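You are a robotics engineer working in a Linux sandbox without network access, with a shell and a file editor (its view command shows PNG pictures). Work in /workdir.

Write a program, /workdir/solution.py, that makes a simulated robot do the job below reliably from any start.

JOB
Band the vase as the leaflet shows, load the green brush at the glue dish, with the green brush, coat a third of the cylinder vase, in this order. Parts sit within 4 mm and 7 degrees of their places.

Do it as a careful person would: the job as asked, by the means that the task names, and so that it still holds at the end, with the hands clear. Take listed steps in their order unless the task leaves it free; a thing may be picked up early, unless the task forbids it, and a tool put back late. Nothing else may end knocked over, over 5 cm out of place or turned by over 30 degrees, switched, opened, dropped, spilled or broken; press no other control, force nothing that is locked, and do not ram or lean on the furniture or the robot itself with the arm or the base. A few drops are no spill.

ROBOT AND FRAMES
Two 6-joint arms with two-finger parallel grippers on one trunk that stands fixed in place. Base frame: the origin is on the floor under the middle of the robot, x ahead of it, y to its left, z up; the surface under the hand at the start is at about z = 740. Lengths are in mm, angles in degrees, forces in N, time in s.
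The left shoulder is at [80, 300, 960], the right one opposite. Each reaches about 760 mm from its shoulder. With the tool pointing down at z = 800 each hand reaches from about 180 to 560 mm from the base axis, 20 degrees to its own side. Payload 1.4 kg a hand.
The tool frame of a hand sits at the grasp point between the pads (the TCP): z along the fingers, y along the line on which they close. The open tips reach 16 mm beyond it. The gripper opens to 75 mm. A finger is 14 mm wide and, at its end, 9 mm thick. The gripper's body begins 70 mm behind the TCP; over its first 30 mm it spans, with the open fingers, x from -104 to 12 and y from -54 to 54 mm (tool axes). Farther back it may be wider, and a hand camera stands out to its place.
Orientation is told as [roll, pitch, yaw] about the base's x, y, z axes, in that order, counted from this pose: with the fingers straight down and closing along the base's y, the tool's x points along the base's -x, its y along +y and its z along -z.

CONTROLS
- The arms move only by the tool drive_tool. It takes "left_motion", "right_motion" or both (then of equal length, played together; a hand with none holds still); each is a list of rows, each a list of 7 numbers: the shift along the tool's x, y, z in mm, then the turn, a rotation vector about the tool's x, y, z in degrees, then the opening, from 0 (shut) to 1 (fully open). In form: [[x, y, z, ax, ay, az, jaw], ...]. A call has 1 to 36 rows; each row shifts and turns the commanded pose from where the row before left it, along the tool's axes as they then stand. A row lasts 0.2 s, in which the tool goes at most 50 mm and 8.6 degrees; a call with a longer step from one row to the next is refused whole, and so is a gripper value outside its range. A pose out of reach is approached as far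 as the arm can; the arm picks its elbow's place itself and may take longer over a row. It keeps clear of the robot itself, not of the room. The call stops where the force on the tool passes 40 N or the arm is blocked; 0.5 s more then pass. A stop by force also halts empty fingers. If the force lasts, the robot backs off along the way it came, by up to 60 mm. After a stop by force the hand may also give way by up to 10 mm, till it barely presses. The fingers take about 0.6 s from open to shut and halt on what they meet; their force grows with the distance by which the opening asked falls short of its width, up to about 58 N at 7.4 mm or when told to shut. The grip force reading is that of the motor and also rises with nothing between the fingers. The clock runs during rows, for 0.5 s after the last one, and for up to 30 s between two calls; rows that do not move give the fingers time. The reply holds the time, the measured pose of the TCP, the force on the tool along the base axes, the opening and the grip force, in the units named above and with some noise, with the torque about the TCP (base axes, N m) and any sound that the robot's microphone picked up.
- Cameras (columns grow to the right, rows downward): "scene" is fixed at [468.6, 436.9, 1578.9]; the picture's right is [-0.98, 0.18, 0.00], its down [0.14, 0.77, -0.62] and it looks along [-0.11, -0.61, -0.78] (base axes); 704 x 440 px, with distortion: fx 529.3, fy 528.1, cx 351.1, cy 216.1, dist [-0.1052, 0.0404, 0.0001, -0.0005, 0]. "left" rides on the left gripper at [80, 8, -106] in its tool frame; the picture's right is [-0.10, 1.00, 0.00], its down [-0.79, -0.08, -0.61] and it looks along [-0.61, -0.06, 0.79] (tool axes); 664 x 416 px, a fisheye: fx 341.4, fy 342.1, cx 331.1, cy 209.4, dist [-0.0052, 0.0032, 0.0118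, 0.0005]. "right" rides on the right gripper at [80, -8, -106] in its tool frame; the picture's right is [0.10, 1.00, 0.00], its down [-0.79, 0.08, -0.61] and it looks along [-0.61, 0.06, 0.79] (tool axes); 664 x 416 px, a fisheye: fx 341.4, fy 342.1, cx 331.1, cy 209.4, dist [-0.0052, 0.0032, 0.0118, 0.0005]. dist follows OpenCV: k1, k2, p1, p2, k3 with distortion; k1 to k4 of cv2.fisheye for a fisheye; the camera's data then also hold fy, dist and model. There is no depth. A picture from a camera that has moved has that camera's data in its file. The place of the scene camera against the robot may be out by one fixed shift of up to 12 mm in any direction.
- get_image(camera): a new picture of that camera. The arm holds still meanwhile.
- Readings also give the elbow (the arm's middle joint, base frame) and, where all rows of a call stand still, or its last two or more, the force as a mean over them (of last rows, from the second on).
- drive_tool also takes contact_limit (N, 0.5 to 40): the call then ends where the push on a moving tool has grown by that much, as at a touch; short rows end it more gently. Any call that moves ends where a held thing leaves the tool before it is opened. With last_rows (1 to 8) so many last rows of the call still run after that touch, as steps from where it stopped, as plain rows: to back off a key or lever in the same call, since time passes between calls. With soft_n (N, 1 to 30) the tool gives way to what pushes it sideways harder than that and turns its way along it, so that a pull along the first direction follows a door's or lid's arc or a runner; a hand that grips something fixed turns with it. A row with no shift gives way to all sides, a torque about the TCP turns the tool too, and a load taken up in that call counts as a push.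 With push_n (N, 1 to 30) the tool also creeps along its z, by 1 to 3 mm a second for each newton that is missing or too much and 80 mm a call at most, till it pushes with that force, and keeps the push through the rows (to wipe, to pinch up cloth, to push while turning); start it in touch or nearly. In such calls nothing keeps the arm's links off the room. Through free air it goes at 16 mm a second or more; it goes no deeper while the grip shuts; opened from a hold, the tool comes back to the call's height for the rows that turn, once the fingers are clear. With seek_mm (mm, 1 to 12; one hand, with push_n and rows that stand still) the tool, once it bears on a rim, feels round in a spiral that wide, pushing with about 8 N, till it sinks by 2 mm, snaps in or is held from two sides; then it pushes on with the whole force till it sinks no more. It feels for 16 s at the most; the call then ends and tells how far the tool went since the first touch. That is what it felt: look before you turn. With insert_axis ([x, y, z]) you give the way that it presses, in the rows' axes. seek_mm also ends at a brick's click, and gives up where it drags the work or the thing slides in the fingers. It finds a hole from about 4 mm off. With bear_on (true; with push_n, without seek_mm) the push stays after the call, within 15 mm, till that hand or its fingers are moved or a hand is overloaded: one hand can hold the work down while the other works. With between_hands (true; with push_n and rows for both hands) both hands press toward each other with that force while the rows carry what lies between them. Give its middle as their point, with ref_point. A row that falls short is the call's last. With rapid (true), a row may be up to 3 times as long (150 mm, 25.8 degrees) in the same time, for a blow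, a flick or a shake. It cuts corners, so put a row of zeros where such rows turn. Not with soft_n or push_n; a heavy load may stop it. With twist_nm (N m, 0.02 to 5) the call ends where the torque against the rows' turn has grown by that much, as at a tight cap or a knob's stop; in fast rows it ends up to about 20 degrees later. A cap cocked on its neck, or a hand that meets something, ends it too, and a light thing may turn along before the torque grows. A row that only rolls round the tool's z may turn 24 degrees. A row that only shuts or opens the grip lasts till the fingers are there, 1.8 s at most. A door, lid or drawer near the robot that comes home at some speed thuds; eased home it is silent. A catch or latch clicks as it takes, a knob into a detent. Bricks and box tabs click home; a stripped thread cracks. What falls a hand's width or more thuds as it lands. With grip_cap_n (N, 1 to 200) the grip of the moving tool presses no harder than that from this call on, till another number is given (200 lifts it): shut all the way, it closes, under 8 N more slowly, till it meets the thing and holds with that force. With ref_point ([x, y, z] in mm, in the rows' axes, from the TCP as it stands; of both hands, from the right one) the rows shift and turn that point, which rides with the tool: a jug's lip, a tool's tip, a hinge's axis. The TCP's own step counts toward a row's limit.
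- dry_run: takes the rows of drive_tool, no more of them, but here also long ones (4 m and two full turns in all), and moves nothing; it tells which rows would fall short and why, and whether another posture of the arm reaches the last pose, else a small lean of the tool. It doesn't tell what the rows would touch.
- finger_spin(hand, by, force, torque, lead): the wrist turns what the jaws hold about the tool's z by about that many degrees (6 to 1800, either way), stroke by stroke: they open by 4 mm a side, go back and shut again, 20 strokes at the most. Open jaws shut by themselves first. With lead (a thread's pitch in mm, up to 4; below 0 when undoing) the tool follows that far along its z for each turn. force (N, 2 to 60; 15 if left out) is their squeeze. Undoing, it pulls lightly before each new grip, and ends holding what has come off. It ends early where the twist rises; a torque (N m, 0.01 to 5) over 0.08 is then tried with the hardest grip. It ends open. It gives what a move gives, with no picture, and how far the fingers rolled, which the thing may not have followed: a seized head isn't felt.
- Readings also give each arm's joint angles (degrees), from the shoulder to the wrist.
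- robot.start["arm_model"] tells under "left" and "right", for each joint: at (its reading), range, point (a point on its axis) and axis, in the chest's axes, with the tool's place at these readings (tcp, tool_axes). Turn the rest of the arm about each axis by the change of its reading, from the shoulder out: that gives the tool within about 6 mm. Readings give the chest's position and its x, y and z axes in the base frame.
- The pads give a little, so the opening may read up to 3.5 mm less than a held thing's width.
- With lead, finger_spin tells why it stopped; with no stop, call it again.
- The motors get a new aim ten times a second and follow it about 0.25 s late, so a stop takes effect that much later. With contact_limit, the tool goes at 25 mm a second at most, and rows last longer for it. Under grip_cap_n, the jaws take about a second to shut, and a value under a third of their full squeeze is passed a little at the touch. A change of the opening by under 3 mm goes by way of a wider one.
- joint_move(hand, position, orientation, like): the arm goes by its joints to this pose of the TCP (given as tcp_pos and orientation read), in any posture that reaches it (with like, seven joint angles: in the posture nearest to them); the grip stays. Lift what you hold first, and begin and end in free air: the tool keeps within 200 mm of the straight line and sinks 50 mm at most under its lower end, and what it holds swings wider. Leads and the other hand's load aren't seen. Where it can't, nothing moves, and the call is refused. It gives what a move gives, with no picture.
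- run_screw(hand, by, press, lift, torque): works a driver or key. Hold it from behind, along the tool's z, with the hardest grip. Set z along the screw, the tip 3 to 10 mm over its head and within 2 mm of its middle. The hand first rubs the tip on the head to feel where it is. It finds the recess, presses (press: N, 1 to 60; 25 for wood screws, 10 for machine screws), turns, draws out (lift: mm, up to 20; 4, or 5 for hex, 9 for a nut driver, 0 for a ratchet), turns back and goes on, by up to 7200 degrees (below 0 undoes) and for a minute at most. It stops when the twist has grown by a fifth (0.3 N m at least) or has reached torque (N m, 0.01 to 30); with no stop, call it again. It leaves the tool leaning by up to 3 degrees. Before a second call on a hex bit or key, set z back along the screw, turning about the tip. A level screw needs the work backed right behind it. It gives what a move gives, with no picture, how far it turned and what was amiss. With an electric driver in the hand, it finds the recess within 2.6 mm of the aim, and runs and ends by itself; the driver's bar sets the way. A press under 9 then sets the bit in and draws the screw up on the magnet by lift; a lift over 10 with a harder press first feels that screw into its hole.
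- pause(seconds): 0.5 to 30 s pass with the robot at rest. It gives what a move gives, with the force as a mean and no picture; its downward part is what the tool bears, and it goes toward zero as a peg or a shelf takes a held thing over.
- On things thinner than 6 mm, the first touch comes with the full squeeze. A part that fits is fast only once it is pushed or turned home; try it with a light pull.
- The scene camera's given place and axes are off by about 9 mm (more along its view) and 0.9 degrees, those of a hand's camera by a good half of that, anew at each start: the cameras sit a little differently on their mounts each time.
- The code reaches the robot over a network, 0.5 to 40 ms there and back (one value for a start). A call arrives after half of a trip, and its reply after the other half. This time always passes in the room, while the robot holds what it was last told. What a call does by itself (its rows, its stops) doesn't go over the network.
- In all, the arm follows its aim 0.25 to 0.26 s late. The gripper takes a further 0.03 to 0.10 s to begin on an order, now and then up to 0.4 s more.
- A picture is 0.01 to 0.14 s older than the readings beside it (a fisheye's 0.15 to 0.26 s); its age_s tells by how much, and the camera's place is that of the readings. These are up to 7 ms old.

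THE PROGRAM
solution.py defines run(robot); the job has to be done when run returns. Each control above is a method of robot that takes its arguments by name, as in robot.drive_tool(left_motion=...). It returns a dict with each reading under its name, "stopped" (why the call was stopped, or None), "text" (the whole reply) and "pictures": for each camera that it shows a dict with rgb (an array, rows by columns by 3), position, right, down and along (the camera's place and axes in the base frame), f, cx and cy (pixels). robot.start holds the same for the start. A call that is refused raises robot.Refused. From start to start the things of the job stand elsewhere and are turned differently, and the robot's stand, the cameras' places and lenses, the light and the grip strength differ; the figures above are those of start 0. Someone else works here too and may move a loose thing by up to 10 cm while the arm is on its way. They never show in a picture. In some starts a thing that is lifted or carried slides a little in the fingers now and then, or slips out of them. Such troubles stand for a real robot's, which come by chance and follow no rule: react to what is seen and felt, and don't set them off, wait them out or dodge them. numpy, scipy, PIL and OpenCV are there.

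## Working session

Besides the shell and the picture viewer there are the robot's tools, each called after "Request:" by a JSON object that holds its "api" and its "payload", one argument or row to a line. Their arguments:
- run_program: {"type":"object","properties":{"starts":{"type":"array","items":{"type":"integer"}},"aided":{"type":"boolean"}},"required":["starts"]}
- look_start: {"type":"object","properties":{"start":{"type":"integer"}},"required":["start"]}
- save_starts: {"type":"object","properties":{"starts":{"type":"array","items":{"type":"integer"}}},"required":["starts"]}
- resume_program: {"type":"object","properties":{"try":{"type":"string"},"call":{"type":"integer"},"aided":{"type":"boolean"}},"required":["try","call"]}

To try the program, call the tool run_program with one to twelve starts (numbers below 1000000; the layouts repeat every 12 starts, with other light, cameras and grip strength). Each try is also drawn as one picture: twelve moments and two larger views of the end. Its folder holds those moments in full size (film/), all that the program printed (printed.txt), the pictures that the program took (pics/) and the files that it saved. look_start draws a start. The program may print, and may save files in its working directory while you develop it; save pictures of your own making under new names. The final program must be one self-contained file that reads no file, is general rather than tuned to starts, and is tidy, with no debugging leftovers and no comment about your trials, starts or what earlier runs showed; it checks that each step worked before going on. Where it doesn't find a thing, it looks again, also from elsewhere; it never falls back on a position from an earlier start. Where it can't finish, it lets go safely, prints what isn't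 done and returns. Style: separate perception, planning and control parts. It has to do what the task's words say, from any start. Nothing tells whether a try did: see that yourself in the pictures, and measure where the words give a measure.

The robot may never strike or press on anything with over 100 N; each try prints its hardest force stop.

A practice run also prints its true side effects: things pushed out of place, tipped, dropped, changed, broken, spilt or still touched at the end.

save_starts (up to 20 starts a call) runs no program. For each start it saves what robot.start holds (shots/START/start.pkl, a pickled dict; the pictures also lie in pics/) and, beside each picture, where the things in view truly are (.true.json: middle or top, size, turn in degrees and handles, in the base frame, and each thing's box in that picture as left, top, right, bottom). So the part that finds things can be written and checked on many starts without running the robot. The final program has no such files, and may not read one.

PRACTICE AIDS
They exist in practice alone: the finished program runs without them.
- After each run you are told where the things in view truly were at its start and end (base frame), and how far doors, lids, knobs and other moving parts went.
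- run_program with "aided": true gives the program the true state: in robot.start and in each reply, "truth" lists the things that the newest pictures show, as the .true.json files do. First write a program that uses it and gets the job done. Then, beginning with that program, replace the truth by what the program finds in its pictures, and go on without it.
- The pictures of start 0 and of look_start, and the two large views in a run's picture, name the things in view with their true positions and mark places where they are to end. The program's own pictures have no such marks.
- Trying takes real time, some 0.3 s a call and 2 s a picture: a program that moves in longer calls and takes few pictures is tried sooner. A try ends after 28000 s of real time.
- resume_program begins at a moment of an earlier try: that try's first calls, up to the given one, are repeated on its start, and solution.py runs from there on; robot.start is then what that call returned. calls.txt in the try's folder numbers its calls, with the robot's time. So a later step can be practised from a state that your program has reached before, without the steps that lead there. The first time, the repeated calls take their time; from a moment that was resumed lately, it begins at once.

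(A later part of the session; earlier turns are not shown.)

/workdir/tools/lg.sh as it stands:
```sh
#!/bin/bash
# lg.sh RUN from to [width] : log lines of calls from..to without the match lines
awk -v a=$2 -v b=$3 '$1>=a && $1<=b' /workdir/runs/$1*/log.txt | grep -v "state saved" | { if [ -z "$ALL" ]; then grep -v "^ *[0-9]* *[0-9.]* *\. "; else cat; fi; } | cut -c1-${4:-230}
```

View /workdir/runs/040_start100/film.png

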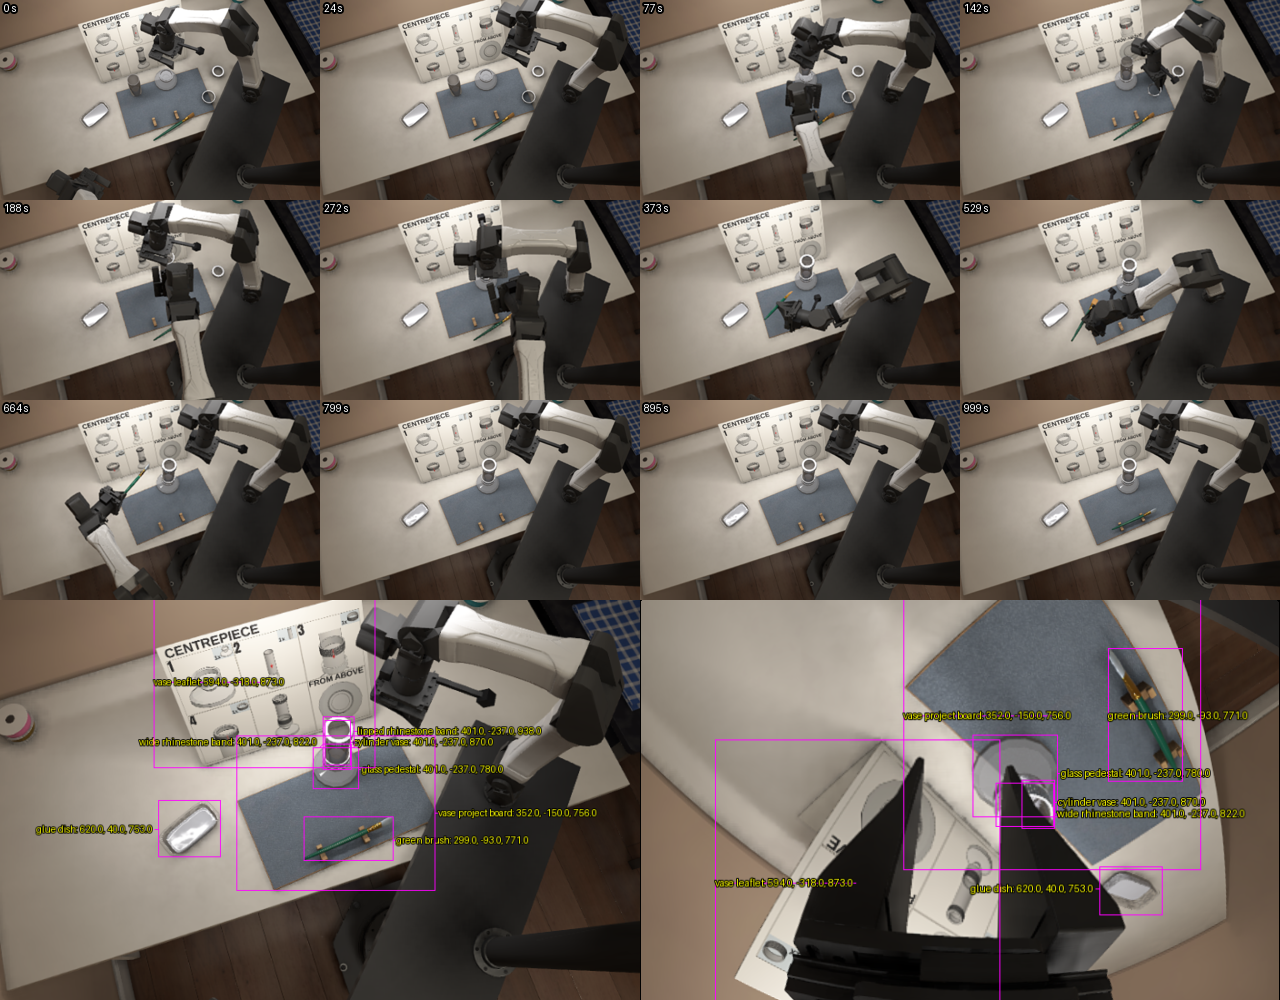

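```bash
cd /workdir; grep -n "PRINT" runs/040_start100/log.txt | cut -c1-150; grep -n "> take_brush" runs/040_start100/log.txt; tools/lg.sh 040_start100 118 215 200
```

```text
379: 140  338.3 PRINT Setback in 'take the brush': the brush had to be laid down to be taken in another way.
440: 156  372.9 PRINT Setback in 'take the brush': the brush has shifted in the fingers.
494: 160  384.3 PRINT Setback in 'take the brush': the brush has shifted in the fingers.
556: 170  404.8 PRINT Setback in 'free the hands': the brush is not where it was.
624: 199  495.3 PRINT Setback in 'take the brush': the brush had to be laid down to be taken in another way.
688: 218  533.9 PRINT Setback in 'take the brush': the brush has shifted in the fingers.
884: 275  664.2 PRINT Setback in 'coat a third of the vase': the vase is not where it was.
939: 314  799.0 PRINT Setback in 'find the things': the wide band and the lipped band cannot be found.
980: 350  937.9 PRINT Setback in 'find the things': the wide band and the lipped band cannot be found.
1027: 358  991.3 PRINT Setback in 'free the hands': the brush is not where it was.
1034: 361  999.1 PRINT Not done: find the things; seat the vase; seat the wide band; seat the lipped band; take the brush; see how the brush sits in t
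1035: 361  999.1 PRINT By the glue that has left the bristles, about 0% of the vase is coated.
333: 120  271.8 > take_brush
384: 142  340.5 > take_brush
445: 158  376.5 > take_brush
581: 182  427.9 > take_brush
629: 201  497.5 > take_brush
722: 228  555.3 > take_brush
 118  269.0  look right V46
 120  271.8    (board not matched)
 120  271.8  look left V47
 120  271.8  check_seat (V46 V47) lipped band = True <427.1,-256.6,931.1 t0.4 y0>
 120  271.8 > take_brush
 120  271.8  > pick_up_brush
 121  276.5   go left <275.0,320.0,985.0 t0.0 y180> = None err [-1.15  0.63 -2.13  0.48  0.26  0.09] q [  4.  -2. 108.  78.  90.   3.]
 122  281.2   go right <275.0,-320.0,985.0 t0.0 y180> = None err [ 2.84  1.36  1.17 -0.27 -0.55  0.34] q [ -3.  -5. 109.  74.  90.  -3.]
 124  284.2   look right V48
 124  284.2   confirm (V48) brush False = True <294.9,-70.3,748.7 t43.5 y-121>
 124  284.2   cross_grasps = (Grasp(right tilt48 [34.15  0.   -3.87] off60 open19) Grasp(right tilt53 [ 32.    0.  -10.4] off60 open19) Grasp(right tilt44 [34.95  0.    2.88] off60 open19) Grasp(right
 124  284.2   plan_handover = None cpu3.1
 124  284.2   plan_handover = None cpu2.6
 124  284.2   plan_handover = None cpu3.9
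 124  284.2   plan_handover = None cpu3.2
 124  284.2   plan_handover = None cpu2.8
 124  284.2   plan_handover = None cpu3.3
 124  284.2   plan_handover = None cpu4.5
 124  284.2   plan_handover = None cpu2.8
 124  284.2   > take brush Grasp(right tilt48 [34.15  0.   -3.87] off60 open19)
 124  284.2    > close_on brush Grasp(right tilt48 [34.15  0.   -3.87] off60 open19) function
 125  312.7     grip Arm 19.00 = None 18.50
 126  314.9     go right <302.7,-57.3,812.6 t18.0 y-121> = None err [-3.74 -3.49 -2.37 -0.3   0.18 -0.23] q [ 47.  18. 124.  18.  86. -11.]
 127  314.9     look right V49
 127  314.9     confirm (V49) brush False = True <291.9,-70.2,749.3 t44.5 y-121>
 128  316.9     slide right <303.5,-49.6,787.5 t17.8 y-121> 60 = None err [-2.36 -0.39 -1.37 -0.3   0.25  0.1 ] q [ 49.  24. 123.  13.  87. -10.]
 129  316.9     look right V50
 129  316.9     confirm (V50) brush False = True <293.5,-72.2,750.4 t44.8 y-121>
 130  319.1     slide right <310.7,-43.0,756.3 t16.2 y-120> 40 True = None err [-2.04 -1.06  3.91 -0.12  0.32  0.23] q [ 49.  30. 120.  11.  87. -11.]
 131  320.6     slide right <310.7,-43.0,756.3 t16.2 y-120> 20 False = None err [-2.28 -0.8   3.75 -0.31  0.4   0.37] q [ 49.  31. 120.  11.  87. -10.]
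 132  321.8     grip Arm 0 = None 7.10
 133  323.8    slide right <307.3,-42.7,794.5 t15.8 y-120> = None err [ 0.97  1.65  0.35  0.49 -0.27  0.16] q [ 48.  25. 118.  18.  87. -10.]
 134  323.8    look right V51
 134  323.8    in_hand (V51) brush <308.3,-41.0,794.8 t16.4 y-120> <33.7,0.0,-0.1 t48.2 y-0> (2.50 1.00 2.50 1.50 4.00 1.50) = <33.0,-0.3,-1.3 t48.1 y-0>
 134  323.8  > hand_over right (Grasp(left tilt90 [-13.77   0.    61.06] off70 open40) Grasp(left tilt90 [-13.77   0.    61.06] off70 open40))
 134  323.8   plan_handover = None cpu3.5
 134  323.8  hand_over = False
 134  323.8  > lay_brush (<334.1,-94.8,771.0 t0.0 y-136> <334.1,-94.8,771.0 t0.0 y44> <481.4,-62.2,753.4 t0.0 y120> <481.4,-62.2,753.4 t0.0 y-60> <281.7,-258.4,753.4 t0.0 y120> <281.7,-258.4,753.4 t0.
 134  323.8   plan_laying = <334.1,-94.8,771.0 t0.0 y-136>
 135  331.1   go right <356.2,-72.7,816.5 t20.7 y-136> = None err [-0.57  2.1  -2.86  0.17  0.17  0.17] q [ 39.  22. 118.  17.  87.  -5.]
 136  331.1   look right V52
 136  331.1   in_hand (V52) brush <355.7,-70.7,813.5 t20.7 y-135> <33.0,-0.3,-1.3 t48.1 y-0> (2.50 1.00 2.50 1.50 4.00 1.50) = <32.8,-0.9,-2.6 t48.2 y0>
 137  333.7   slide right <356.1,-71.9,778.7 t19.8 y-135> 30 = None err [ 1.85  1.91  3.51  0.35 -0.21  0.01] q [ 39.  27. 119.  11.  88.  -5.]
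 137  333.7   > release right
 138  335.7    grip Arm 19.00 = None 19.10
 138  335.7   > withdraw right 70
 140  338.3   look right V53
 140  338.3   confirm (V53) brush False = True <334.9,-92.9,774.0 t45.0 y-136>
 140  338.3 PRINT Setback in 'take the brush': the brush had to be laid down to be taken in another way.
 140  338.3 > recover
 142  340.5  > back_out left
 142  340.5  > back_out right
 142  340.5 > take_brush
 142  340.5  > pick_up_brush
 143  344.4   go right <275.0,-320.0,985.0 t0.0 y180> = None err [ 1.72 -0.77  0.31  0.44 -0.09 -0.1 ] q [ -4.  -5. 109.  75.  90.  -4.]
 145  347.2   look right V54
 145  347.2   confirm (V54) brush False = True <336.1,-91.5,774.0 t43.7 y-136>
 145  347.2   cross_grasps = (Grasp(right tilt44 [1.99 0.   3.78] off60 open34) Grasp(right tilt52 [ 1.71 -0.    2.96] off60 open34) Grasp(right tilt44 [1.99 0.   4.23] off60 open34) Grasp(right tilt4
 145  347.2   plan_handover = (<442.6,-57.9,912.2 t65.8 y-92> Grasp(left tilt90 [-13.77   0.    61.06] off70 open40)) cpu3.9
 145  347.2   > take brush Grasp(right tilt44 [1.99 0.   3.78] off60 open34)
 145  347.2    > close_on brush Grasp(right tilt44 [1.99 0.   3.78] off60 open34) function
 146  353.0     grip Arm 34.00 = None 34.10
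 147  355.2     go right <333.6,-94.0,837.7 t5.0 y-136> = None err [-0.54  0.95 -1.73  0.   -0.15 -0.12] q [ 40.  26. 106.  41.  89.  -4.]
 148  355.2     look right V55
 148  355.2     confirm (V55) brush False = True <335.9,-92.0,775.2 t41.9 y-136>
 149  357.2     slide right <336.0,-93.5,812.0 t5.0 y-136> 60 = None err [-1.07  0.08  0.21 -0.01 -0.17  0.07] q [ 39.  29. 108.  37.  87.  -5.]
 150  357.2     look right V56
 150  357.2     confirm (V56) brush False = True <336.1,-91.9,774.2 t40.4 y-136>
 151  359.6     slide right <337.4,-90.9,778.1 t6.1 y-136> 40 True = None err [-0.03 -0.15  0.37 -0.32  0.07 -0.12] q [ 38.  34. 109.  31.  86.  -5.]
 152  360.8     grip Arm 0 = None 8.40
 153  362.8    slide right <337.4,-91.0,813.6 t5.8 y-136> = None err [ 0.88  0.18  1.56  0.11 -0.12  0.  ] q [ 38.  29. 106.  38.  86.  -6.]
 154  362.8    look right V57
 154  362.8    in_hand (V57) brush <338.3,-90.8,815.1 t5.9 y-136> <2.0,0.0,4.3 t43.9 y-0> (2.50 1.00 2.50 1.50 4.00 1.50) = <0.7,0.0,3.4 t45.0 y1>
 154  362.8  > hand_over right (Grasp(left tilt90 [-13.77   0.    61.06] off70 open40) Grasp(left tilt90 [-13.77   0.    61.06] off70 open40))
 154  362.8   plan_handover = (<442.6,-57.9,912.2 t65.8 y-92> Grasp(left tilt90 [-13.77   0.    61.06] off70 open40)) cpu5.4
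 155  372.9   go right <439.3,-57.9,913.2 t81.0 y-87> = None err [-0.98 -0.29  2.55  0.09  0.25  0.37] q [ 52.  23. 141. -64. 131. -42.]
 156  372.9   look right V58
 156  372.9   in_hand (V58) brush <438.3,-58.2,915.7 t80.8 y-87> <0.7,0.0,3.4 t45.0 y1> (2.50 1.00 2.50 1.50 4.00 1.50) = <5.8,-1.5,-4.0 t75.7 y2> cpu1.6
 156  372.9 PRINT Setback in 'take the brush': the brush has shifted in the fingers.
 156  372.9 > recover
 158  376.5  > back_out left
 158  376.5  > back_out right
 158  376.5 > take_brush
 158  376.5  > hand_over right (Grasp(left tilt90 [-13.77   0.    61.06] off70 open40) Grasp(left tilt90 [-13.77   0.    61.06] off70 open40))
 158  376.5   plan_handover = (<442.6,-57.9,912.2 t65.8 y-92> Grasp(left tilt90 [-13.77   0.    61.06] off70 open40)) cpu4.9
 159  384.3   go right <443.7,-50.9,913.4 t63.7 y-80> = None err [ 0.17 -0.02  1.37  0.26 -0.4  -0.01] q [ 39.   9. 138. -34.  91. -39.]
 160  384.3   look right V59
 160  384.3   in_hand (V59) brush <443.9,-50.9,914.8 t64.2 y-80> <5.8,-1.5,-4.0 t75.7 y2> (2.50 1.00 2.50 1.50 4.00 1.50) = <-15.7,1.5,6.9 t76.1 y-3> cpu2.3
 160  384.3 PRINT Setback in 'take the brush': the brush has shifted in the fingers.
 160  384.3 > recover
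 162  388.7  > back_out left
 162  388.7  > back_out right
 162  388.7 > put_away
 162  388.7  > put_brush_back
 162  388.7   > lay_brush (<294.9,-70.3,748.7 t43.5 y-121> <282.1,-62.5,745.4 t0.0 y-121> <269.3,-54.8,745.4 t0.0 y-121> <334.1,-94.8,771.0 t0.0 y-136> <334.1,-94.8,771.0 t0.0 y44> <481.4,-62.2,753.4 
 162  388.7    plan_laying = <293.1,-73.1,791.9 t15.9 y-121>
 164  393.4    go right <285.6,-86.9,820.0 t47.7 y-124> = None err [33.06  5.09 26.43  0.65 -9.79 -1.29] q [ 41.  -2. 159. -34.  83. -13.]
 165  393.4      (board not matched)
 165  393.4    look right V60
 165  393.4    in_hand (V60) brush <318.7,-81.8,846.4 t54.2 y-115> <-15.7,1.5,6.9 t76.1 y-3> (2.50 1.00 2.50 1.50 4.00 1.50) = <-30.1,5.9,18.1 t89.1 y-6> cpu2.7
 166  400.6    slide right <277.9,-103.6,780.4 t48.4 y-127> 30 = None err [ 45.95  27.13  49.57   6.6  -13.82   0.19] q [ 40.  10. 165. -60.  81. -11.]
 166  400.6    > release right
 167  401.7     grip Arm 34.00 = None 34.30
 167  401.7    > withdraw right 70
 170  404.8      (board not matched)
 170  404.8    look right V61
 170  404.8    confirm (V61) brush False = False None
 170  404.8 PRINT Setback in 'free the hands': the brush is not where it was.
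 170  404.8 > recover
 172  407.0  > back_out left
 172  407.0  > back_out right
 173  410.8 > locate
 174  414.4  go right <275.0,-320.0,985.0 t0.0 y180> = None err [-0.26  2.22  0.09 -0.37  0.63  0.14] q [ -3.  -5. 109.  75.  91.  -3.]
 177  418.6    (board not matched)
 177  418.6  look left V62
 178  421.9  go left <275.0,320.0,985.0 t0.0 y180> = None err [ 0.43  0.79  1.26  0.11  0.24 -0.01] q [  5.  -2. 107.  79.  90.   3.]
 180  424.8    (board not matched)
 180  424.8  look right V63
 181  427.9  go right <275.0,-320.0,985.0 t0.0 y180> = None err [-1.36  0.37  2.03 -0.65 -0.28  0.34] q [ -3.  -6. 109.  75.  91.  -3.]
 182  427.9    (board not matched)
 182  427.9  look scene V64
 182  427.9    (board not matched)
 182  427.9    (board not matched)
 182  427.9    (board not matched)
 182  427.9   find_board = <356.0,-152.0,748.0 t0.0 y-130> cpu1.1
 182  427.9  settle_board Calibration (V62 V63 V64) = None <358.5,-154.2,748.0 t0.0 y-130> cpu1.4
 182  427.9   search = (M(<325.8,-29.5,760.5 t27.0 y-117> s0.68 n315) M(<325.9,-29.7,760.0 t26.5 y-117> s0.67 n315) M(<325.8,-30.5,759.9 t9.0 y-117> s0.55 n307) M(<325.9,-30.5,759.7 t8.1 y-117> s0.55 
 182  427.9   confirm (V62 V63 V64) brush = True <325.9,-29.7,760.2 t27.5 y-117>
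 182  427.9  find (V62 V63 V64) (brush) = None {leaflet:<533.7,-257.6,740.0 t0.0 y-135> glue dish:<631.0,34.7,739.3 t0.1 y158> pedestal:<427.9,-255.4,749.1 t0.4 y0> vase:<427.7,-255.8,799.1 t0.4 y0> w
 182  427.9 > take_brush
 182  427.9  > pick_up_brush
 184  439.6   look right V65
 184  439.6   confirm (V65) brush False = True <327.1,-29.5,755.4 t25.2 y-117>
 184  439.6   cross_grasps = (Grasp(right tilt27 [18.08  0.    5.65] off60 open34) Grasp(right tilt24 [17.21  0.    9.92] off60 open34) Grasp(right tilt27 [18.08  0.    5.65] off60 open25) Grasp(right
 184  439.6   plan_handover = None cpu3.9
 184  439.6   plan_handover = None cpu5.0
 184  439.6   plan_handover = None cpu4.5
 184  439.6   plan_handover = None cpu5.5
 184  439.6   plan_handover = None cpu4.7
 184  439.6   plan_handover = None cpu3.9
 184  439.6   plan_handover = None cpu4.4
 184  439.6   plan_handover = None cpu4.3
 184  439.6   > take brush Grasp(right tilt27 [18.08  0.    5.65] off60 open34)
 184  439.6    > close_on brush Grasp(right tilt27 [18.08  0.    5.65] off60 open34) function
 185  470.6     grip Arm 34.00 = None 34.30
 186  473.0     go right <332.7,-18.6,822.4 t5.0 y-117> = None err [-1.15 -4.21 -0.32 -0.59  0.47  0.01] q [ 49.  37.  92.  45.  88. -14.]
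 187  473.0     look right V66
 187  473.0     confirm (V66) brush False = True <325.6,-31.0,758.1 t25.2 y-117>
 188  474.9     slide right <332.4,-17.8,798.1 t4.8 y-117> 60 = None err [ 0.85  2.13  0.35  0.13 -0.08  0.29] q [ 50.  40.  93.  41.  88. -13.]
 189  474.9     look right V67
 189  474.9     confirm (V67) brush False = True <323.5,-31.6,760.7 t25.1 y-117>
 190  477.2     slide right <331.5,-15.9,767.7 t4.3 y-117> 40 True = None err [ 1.29  0.63  2.    0.33 -0.15 -0.2 ] q [ 50.  43.  94.  36.  89. -13.]
 191  478.4     grip Arm 0 = None 7.60
 192  480.3    slide right <332.8,-15.2,804.8 t4.6 y-117> = None err [ 1.06  1.15  1.87  0.23 -0.13 -0.14] q [ 50.  39.  92.  42.  89. -13.]
 193  480.3    look right V68
 193  480.3    in_hand (V68) brush <333.8,-14.0,806.6 t4.9 y-117> <19.5,0.0,7.5 t27.1 y0> (2.50 1.00 2.50 1.50 4.00 1.50) = <18.8,-0.7,6.7 t26.9 y-0>
 193  480.3  > hand_over right (Grasp(left tilt90 [-13.77   0.    61.06] off70 open40) Grasp(left tilt90 [-13.77   0.    61.06] off70 open40))
 193  480.3   plan_handover = None cpu3.9
 193  480.3  hand_over = False
 193  480.3  > lay_brush (<304.9,-93.6,771.0 t0.0 y-130> <304.9,-93.6,771.0 t0.0 y50> <448.4,-46.8,753.4 t0.0 y120> <448.4,-46.8,753.4 t0.0 y-60> <268.6,-261.5,753.4 t0.0 y120> <268.6,-261.5,753.4 t0.
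 193  480.3   plan_laying = <304.9,-93.6,771.0 t0.0 y-130>
 194  488.3   go right <315.3,-80.2,816.6 t12.2 y-130> = None err [ 1.73 -0.97  0.13 -0.02 -0.54 -0.09] q [ 43.  21. 118.  26.  89.  -6.]
 195  488.3   look right V69
 195  488.3   in_hand (V69) brush <317.0,-81.2,816.7 t12.6 y-130> <18.8,-0.7,6.7 t26.9 y-0> (2.50 1.00 2.50 1.50 4.00 1.50) = <19.0,-1.4,6.2 t26.5 y0>
 196  491.2   slide right <314.8,-79.5,780.1 t12.3 y-130> 30 = None err [ 0.6   0.37  3.86 -0.04  0.04  0.13] q [ 43.  26. 120.  20.  88.  -7.]
 196  491.2   > release right
 197  492.8    grip Arm 34.00 = None 33.70
 197  492.8   > withdraw right 70
 199  495.3   look right V70
 199  495.3   confirm (V70) brush False = True <305.3,-92.8,774.2 t23.7 y-130>
 199  495.3 PRINT Setback in 'take the brush': the brush had to be laid down to be taken in another way.
 199  495.3 > recover
 201  497.5  > back_out left
 201  497.5  > back_out right
 201  497.5 > take_brush
 201  497.5  > pick_up_brush
 202  500.8   go right <275.0,-320.0,985.0 t0.0 y180> = None err [ 0.88  1.4  -2.05 -0.22  0.41 -0.04] q [ -3.  -5. 109.  75.  91.  -3.]
 204  503.6   look right V71
 204  503.6   confirm (V71) brush False = True <306.5,-91.6,771.0 t27.8 y-129>
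 204  503.6   cross_grasps = (Grasp(right tilt33 [1.9  0.   3.38] off60 open34) Grasp(right tilt29 [1.98 0.   4.27] off60 open34) Grasp(right tilt33 [1.9  0.   3.38] off60 open25) Grasp(right tilt29 [
 204  503.6   plan_handover = (<502.1,56.7,833.7 t21.6 y-49> Grasp(left tilt90 [-13.77   0.    61.06] off70 open40)) cpu4.1
 204  503.6   > take brush Grasp(right tilt33 [1.9  0.   3.38] off60 open34)
 204  503.6    > close_on brush Grasp(right tilt33 [1.9  0.   3.38] off60 open34) function
 205  510.3     grip Arm 34.00 = None 33.70
 206  512.5     go right <295.2,-105.3,831.8 t18.0 y-129> = None err [ 1.46 -2.73  1.82 -0.17  0.18 -0.05] q [ 41.   9. 130.  21.  87.  -9.]
 207  512.5     look right V72
 207  512.5     confirm (V72) brush False = True <305.4,-92.5,772.7 t27.9 y-130>
 208  514.5     slide right <299.6,-99.5,808.0 t17.4 y-130> 60 = None err [ 1.62  1.35 -0.41  0.26 -0.34  0.38] q [ 42.  15. 130.  15.  87.  -8.]
 209  514.5     look right V73
 209  514.5     confirm (V73) brush False = True <305.2,-93.0,772.9 t28.8 y-129>
 210  516.8     slide right <305.8,-92.4,776.7 t17.4 y-130> 40 True = None err [-0.79 -0.11  0.77 -0.22  0.09 -0.11] q [ 42.  21. 130.  10.  86.  -7.]
 211  517.9     grip Arm 0 = None 8.20
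 212  519.9    slide right <305.0,-92.4,812.4 t17.2 y-130> = None err [ 0.8   0.74  0.6   0.24 -0.28 -0.18] q [ 42.  15. 128.  18.  86.  -7.]
 213  519.9    look right V74
 213  519.9    in_hand (V74) brush <305.8,-91.7,813.0 t17.6 y-130> <1.6,0.0,4.3 t32.7 y0> (2.50 1.00 2.50 1.50 4.00 1.50) = <0.9,-0.9,3.0 t31.9 y0>
 213  519.9  > hand_over right (Grasp(left tilt90 [-13.77   0.    61.06] off70 open40) Grasp(left tilt90 [-13.77   0.    61.06] off70 open40))
 213  519.9   plan_handover = (<475.3,5.5,869.9 t25.2 y-86> Grasp(left tilt90 [-13.77   0.    61.06] off70 open40)) cpu4.5
 214  528.9   go right <472.6,4.8,871.5 t55.9 y-73> = None err [-1.42  2.67  1.34  0.18  0.32  0.32] q [ 43.  25. 120. -24.  90. -50.]
 215  528.9   look right V75
 215  528.9   in_hand (V75) brush <471.1,7.5,872.8 t55.7 y-73> <0.9,-0.9,3.0 t31.9 y0> (2.50 1.00 2.50 1.50 4.00 1.50) = <-0.0,-1.5,2.9 t31.3 y1>
 215  528.9   > close_on brush Grasp(left tilt90 [-13.77   0.    61.06] off70 open40) function
```

```bash
cd /workdir; python tools/show.py 040_start100 /tmp/o.png 1 400 57 58 59 60 61 75; ALL=1 tools/lg.sh 040_start100 156 156 150 | head -60
```

```text
 156  372.9   look right V58
 156  372.9    . (V58) brush M(<438.9,-60.7,914.7 t67.0 y-95> s0.40 n38)
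 156  372.9    . (V58) brush M(<442.0,-44.2,925.4 t68.8 y-98> s0.22 n42)
 156  372.9    . (V58) brush M(<436.7,-56.7,919.3 t66.2 y-93> s0.24 n37)
 156  372.9    . (V58) brush M(<436.5,-67.4,910.2 t67.1 y-95> s0.36 n35)
 156  372.9    . (V58) brush M(<438.5,-74.8,903.6 t66.0 y-92> s0.37 n33)
 156  372.9    . (V58) brush M(<440.8,-55.9,918.9 t56.4 y-64> s0.42 n39)
 156  372.9    . (V58) brush M(<435.8,-61.3,915.8 t66.1 y-90> s0.43 n34)
 156  372.9    . (V58) brush M(<438.0,-62.6,913.6 t68.6 y-100> s0.40 n35)
 156  372.9    . (V58) brush M(<438.5,-61.5,913.3 t76.4 y-121> s0.18 n37)
 156  372.9    . (V58) brush M(<437.4,-61.2,914.9 t77.5 y-94> s0.34 n33)
 156  372.9    . (V58) brush M(<438.1,-60.8,915.1 t89.9 y-93> s0.37 n35)
 156  372.9    . (V58) brush M(<437.8,-61.1,914.8 t78.4 y-94> s0.40 n32)
 156  372.9    . (V58) brush M(<436.7,-62.2,914.7 t56.6 y-96> s0.39 n37)
 156  372.9    . (V58) brush M(<435.0,-64.4,914.1 t47.9 y-100> s0.48 n39)
 156  372.9    . (V58) brush M(<436.0,-63.8,914.2 t40.2 y-99> s0.47 n39)
 156  372.9    . (V58) brush M(<439.3,-46.1,925.9 t47.6 y-98> s0.25 n48)
 156  372.9    . (V58) brush M(<436.0,-57.9,919.8 t48.7 y-104> s0.26 n39)
 156  372.9    . (V58) brush M(<435.5,-70.9,908.3 t47.1 y-96> s0.34 n37)
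 156  372.9    . (V58) brush M(<434.6,-81.0,900.8 t45.8 y-93> s0.26 n35)
 156  372.9    . (V58) brush M(<434.6,-66.3,912.7 t45.3 y-78> s0.30 n36)
 156  372.9    . (V58) brush M(<431.5,-64.7,915.2 t47.6 y-95> s0.46 n38)
 156  372.9    . (V58) brush M(<435.4,-65.2,912.9 t48.0 y-103> s0.45 n39)
 156  372.9    . (V58) brush M(<435.9,-61.4,916.7 t49.4 y-123> s0.46 n39)
 156  372.9    . (V58) brush M(<434.5,-63.5,914.7 t79.3 y-96> s0.42 n34)
 156  372.9    . (V58) brush M(<433.8,-63.8,914.5 t67.6 y-96> s0.44 n35)
 156  372.9    . (V58) brush M(<434.9,-63.7,914.4 t57.0 y-98> s0.46 n34)
 156  372.9    . (V58) brush M(<433.9,-64.4,914.4 t40.1 y-98> s0.49 n39)
 156  372.9    . (V58) brush M(<434.2,-63.5,914.7 t36.8 y-96> s0.41 n38)
 156  372.9    . (V58) brush M(<436.3,-62.8,914.2 t37.5 y-97> s0.48 n35)
 156  372.9   in_hand (V58) brush <438.3,-58.2,915.7 t80.8 y-87> <0.7,0.0,3.4 t45.0 y1> (2.50 1.00 2.50 1.50 4.00 1.50) = <5.8,-1.5,-4.0 t75.7 y2> cpu
 156  372.9 PRINT Setback in 'take the brush': the brush has shifted in the fingers.
 156  372.9 > recover
```

View /tmp/o.png

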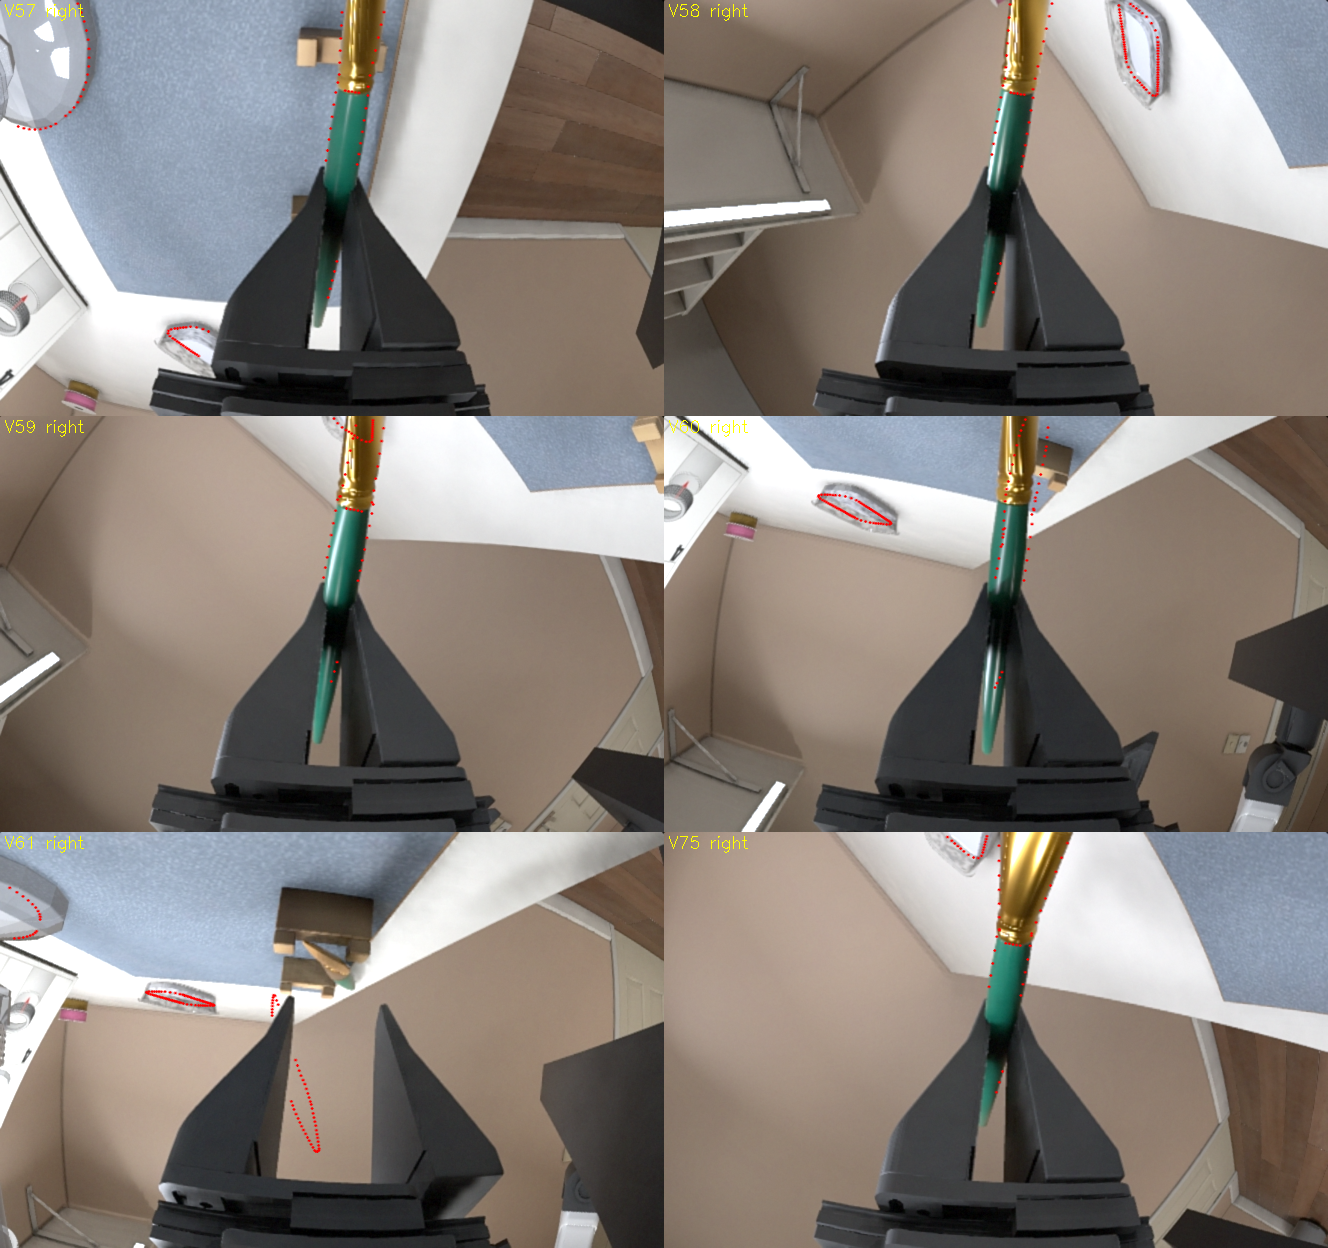

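```bash
cd /workdir; ALL=1 tools/lg.sh 040_start100 274 315 230 | grep -v "brush M(" | grep -v " go " | head -70; grep -n "def brush_shape" -A26 src/35_shapes.py; grep -n "def gripper_hulls" -A14 src/*.py; grep -n "def shape_among" -A25 src/35_shapes.py
```

```text
 275  664.2  look left V95
 275  664.2  confirm (V95) vase True = False None
 275  664.2 PRINT Setback in 'coat a third of the vase': the vase is not where it was.
 275  664.2 > recover
 277  666.4  > back_out left
 279  670.4  > back_out right
 279  670.4 > locate
 280  670.4    (board not matched)
 280  670.4  look left V96
 282  673.1  look right V97
 284  676.5  look right V98
 286  679.3  look scene V99
 286  679.3    (board not matched)
 286  679.3   search = (M(<409.0,-244.3,747.9 t1.7 y0> s0.43 n450) M(<417.5,-246.2,747.4 t5.6 y0> s0.27 n450) M(<418.0,-237.6,753.7 t3.1 y0> s0.25 n450) M(<420.1,-295.6,745.7 t9.5 y0> s0.20 n445)) cpu3.6
 286  679.3   search = (M(<407.3,-244.4,754.8 t0.7 y0> s0.28 n388) M(<433.6,-235.2,756.2 t1.3 y0> s0.22 n371) M(<415.0,-268.3,749.4 t2.8 y-0> s0.21 n390) M(<515.1,-227.5,741.7 t0.9 y0> s0.18 n360)) cpu3.3
 286  679.3   search = (M(<499.6,-315.9,758.8 t87.0 y170> s0.28 n318) M(<427.2,-310.2,763.7 t35.6 y-58> s0.26 n342) M(<558.7,-260.0,756.5 t88.7 y104> s0.24 n285) M(<413.8,-384.7,757.7 t38.4 y12> s0.22 n346)) cpu15.3
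 286  679.3   search = (M(<416.5,-265.7,743.5 t4.8 y-0> s0.25 n336) M(<431.6,-235.6,749.3 t5.4 y-0> s0.20 n336) M(<434.7,-322.8,738.4 t5.7 y0> s0.17 n336) M(<424.9,-256.3,745.8 t13.7 y0> s0.17 n336)) cpu3.1
 286  679.3   search = (M(<411.0,-264.6,743.0 t11.2 y0> s0.23 n336) M(<427.6,-231.7,747.5 t12.1 y0> s0.21 n336) M(<390.6,-227.4,742.3 t7.6 y-1> s0.19 n320) M(<435.8,-322.1,744.3 t1.7 y0> s0.18 n336)) cpu2.9
 286  679.3   confirm (V96 V97 V98 V99) pedestal = True <407.8,-242.4,747.5 t0.4 y0>
 286  679.3    . (V97 V98) vase M(<406.4,-243.0,804.7 t2.2 y0> s0.46 n163)
 286  679.3    . (V97 V98) vase M(<405.2,-243.4,807.0 t0.5 y0> s0.40 n198)
 286  679.3    . (V97 V98) vase M(<406.5,-242.7,799.1 t0.9 y0> s0.48 n132)
 286  679.3   check_seat (V97 V98) vase 0.33 = False <406.4,-243.0,804.7 t2.2 y0>
 286  679.3  find (V96 V97 V98 V99) (pedestal vase wide band lipped band) = None {leaflet:<533.7,-257.6,740.0 t0.0 y-135> glue dish:<631.1,34.5,739.6 t0.3 y158> pedestal:<407.8,-242.4,747.5 t0.4 y0> vase:<406.4,-243.0,804.7 t2.2 y
 289  715.8  look right V100
 291  718.4  look right V101
 294  724.5  look left V102
 296  727.4  look left V103
 298  731.0  look scene V104
 298  731.0    (board not matched)
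 298  731.0   search = (M(<413.0,-266.4,750.3 t6.5 y-1> s0.22 n768) M(<627.0,0.5,745.3 t10.9 y0> s0.21 n546) M(<434.9,-322.4,738.6 t5.2 y-0> s0.17 n695) M(<429.1,-252.1,745.4 t21.3 y1> s0.17 n830)) cpu6.9
 298  731.0   search = (M(<410.0,-265.3,744.0 t12.5 y0> s0.20 n783) M(<433.6,-322.7,745.0 t5.8 y-0> s0.18 n701) M(<429.9,-238.6,748.1 t8.6 y-1> s0.16 n862) M(<387.8,-229.8,745.2 t2.7 y0> s0.15 n857)) cpu5.6
 298  731.0  find (V96 V97 V98 V99 V100 V101 V102 V103) (wide band lipped band) = None {leaflet:<533.7,-257.6,740.0 t0.0 y-135> glue dish:<631.1,34.5,739.6 t0.3 y158> pedestal:<407.8,-242.4,747.5 t0.4 y0> vase:<406.4,-243.0,804.7 
 300  747.6  look left V105
 302  750.5  look left V106
 305  756.2  look right V107
 307  758.8  look scene V108
 307  758.8    (board not matched)
 307  758.8   search = (M(<413.3,-266.0,750.0 t5.6 y-0> s0.22 n1135) M(<625.3,0.1,746.4 t11.0 y0> s0.20 n979) M(<650.6,68.7,743.8 t12.3 y-0> s0.19 n1060) M(<434.9,-323.0,737.9 t5.3 y-0> s0.18 n1028)) cpu10.8
 307  758.8   search = (M(<614.4,6.8,741.5 t12.5 y1> s0.22 n1069) M(<433.2,-323.0,745.1 t7.0 y0> s0.20 n1030) M(<639.2,61.1,738.5 t11.1 y0> s0.20 n1142) M(<410.0,-264.8,743.5 t13.4 y0> s0.20 n1193)) cpu10.8
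 307  758.8  find (V96 V97 V98 V99 V100 V101 V102 V103) (wide band lipped band) = None {leaflet:<533.7,-257.6,740.0 t0.0 y-135> glue dish:<631.1,34.5,739.6 t0.3 y158> pedestal:<407.8,-242.4,747.5 t0.4 y0> vase:<406.4,-243.0,804.7 
 309  784.9  look right V109
 312  794.4  look left V110
 314  799.0  look scene V111
 314  799.0    (board not matched)
 314  799.0   search = (M(<413.2,-266.3,750.0 t5.9 y-1> s0.23 n1426) M(<618.1,-1.1,748.8 t8.4 y0> s0.20 n1113) M(<650.1,68.4,744.3 t11.3 y-0> s0.19 n1230) M(<440.0,-320.5,747.4 t3.1 y-0> s0.18 n1336)) cpu14.2
 314  799.0   search = (M(<434.9,-322.8,735.1 t10.6 y1> s0.20 n1364) M(<409.9,-264.9,744.6 t14.1 y0> s0.20 n1475) M(<644.5,61.9,730.8 t4.2 y0> s0.19 n1262) M(<629.6,5.3,742.4 t5.5 y-0> s0.18 n1136)) cpu13.4
 314  799.0  find (V96 V97 V98 V99 V100 V101 V102 V103) (wide band lipped band) = None {leaflet:<533.7,-257.6,740.0 t0.0 y-135> glue dish:<631.1,34.5,739.6 t0.3 y158> pedestal:<407.8,-242.4,747.5 t0.4 y0> vase:<406.4,-243.0,804.7 
 314  799.0 PRINT Setback in 'find the things': the wide band and the lipped band cannot be found.
 314  799.0 > recover
141:def brush_shape(eye):
142-    """The brush, with x toward its bristles and z across their flat face."""
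143-    across = unit(np.cross(X, eye))
144-    collar = 43.2 * X + 4.5 * np.cross(across, X)
145-    end_on = abs(unit(eye - collar)[0]) > 0.85
146-    plain = dict(contrast=0.02)
147-    green, gold = (plain, plain) if end_on else (dict(change=-GREENER, contrast=0.012), dict(change=BLUER, contrast=0.025))
148-    return Outline.join([silhouette(eye, [(HANDLE, green), (FERRULE, gold), (BRISTLES, plain)], 130),
149-                         Outline.line(collar - 2.5 * across, collar + 2.5 * across, 5, X, change=-BLUER, contrast=0.025, keep=not end_on)])
150-
151-
152-def gripper_shape(hand, opening):
153-    """The front part of a hand's fingers as another camera sees it, in the tool frame."""
154-    def shape(eye):
155-        outline = silhouette(eye, [(hull, dict(change=BRIGHTER, contrast=0.03)) for hull in gripper_hulls(hand, opening)[:4]], 160)
156-        return outline.only(outline.points[:, 2] > -45)
157-    return shape
158-
159-
160-GLUE_HALF, GLUE_CORNER, GLUE_LEVEL = np.array([28.7, 57.7]), 18.4, 9.6
161-DISH_HALF, DISH_HEIGHT = np.array([32.0, 64.0]), 26.0
162-
163-
164-def dish_shape(eye):
165-    """The edge of the glue, which is bluer than the glass around it."""
166-    style = dict(change=-unit(BLUER + 0.25 * BRIGHTER), contrast=0.012)
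167-    lines = []
src/20_body.py:102:def gripper_hulls(hand, opening):
src/20_body.py-103-    """Convex pieces that cover the gripper as its own camera sees it, in the tool frame."""
src/20_body.py-104-    tip = [(7.5, 0, 15.5), (7.5, 2.2, 14.5), (-4, 0, 15.5), (-16.4, 0, 1.6)]
src/20_body.py-105-    waist = [(7.5, 0, -12.7), (7.5, 6.8, -12.7), (-25.5, 0, -12.7)]
src/20_body.py-106-    root = [(7.5, 22.5, -50.5), (7.5, 26, -68), (7.5, 0, -68), (-62, 0, -68), (-62, 26, -68)]
src/20_body.py-107-    hulls = [(np.array(piece) + opening / 2 * Y) * [1, side, 1] for piece in (tip + waist, waist + root) for side in (-1, 1)]
src/20_body.py-108-    bar = box_points((0, 7.5), SIDE[hand] * (opening / 2 + np.linspace(-36, 26, 6)), (-64, -76))
src/20_body.py-109-    return hulls + [bar, box_points((-100, 1), np.linspace(-50, 50, 7), (-70.5, -100))]
src/20_body.py-110-
src/20_body.py-111-
src/20_body.py-112-def ball_row(a, b, count):
src/20_body.py-113-    """Balls (x, y, z, radius) evenly from one to another."""
src/20_body.py-114-    return np.linspace(a, b, count)
src/20_body.py-115-
src/20_body.py-116-
241:def shape_among(kinds, places):
242-    """The outline of some things as one shape, in the first one's frame, less what the others hide of it."""
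243-    to_first = inverse(places[kinds[0]])
244-
245-    def shape(eye):
246-        outlines = []
247-        for kind in kinds:
248-            frame = to_first @ places[kind]
249-            outline = kind.shape(local(frame, eye)).at(frame)
250-            sights = outline.points[:, None] + unit(eye - outline.points)[:, None] * np.arange(3, 100, 4)[:, None]
251-            for other in SCREENS.keys() & places.keys() - {kind}:
252-                clear = SCREENS[other].at(to_first @ places[other]).distance(sights).min(axis=1) > 0
253-                outline, sights = outline.only(clear), sights[clear]
254-            outlines.append(outline)
255-        return Outline.join(outlines)
256-    return shape
257-
258-
```

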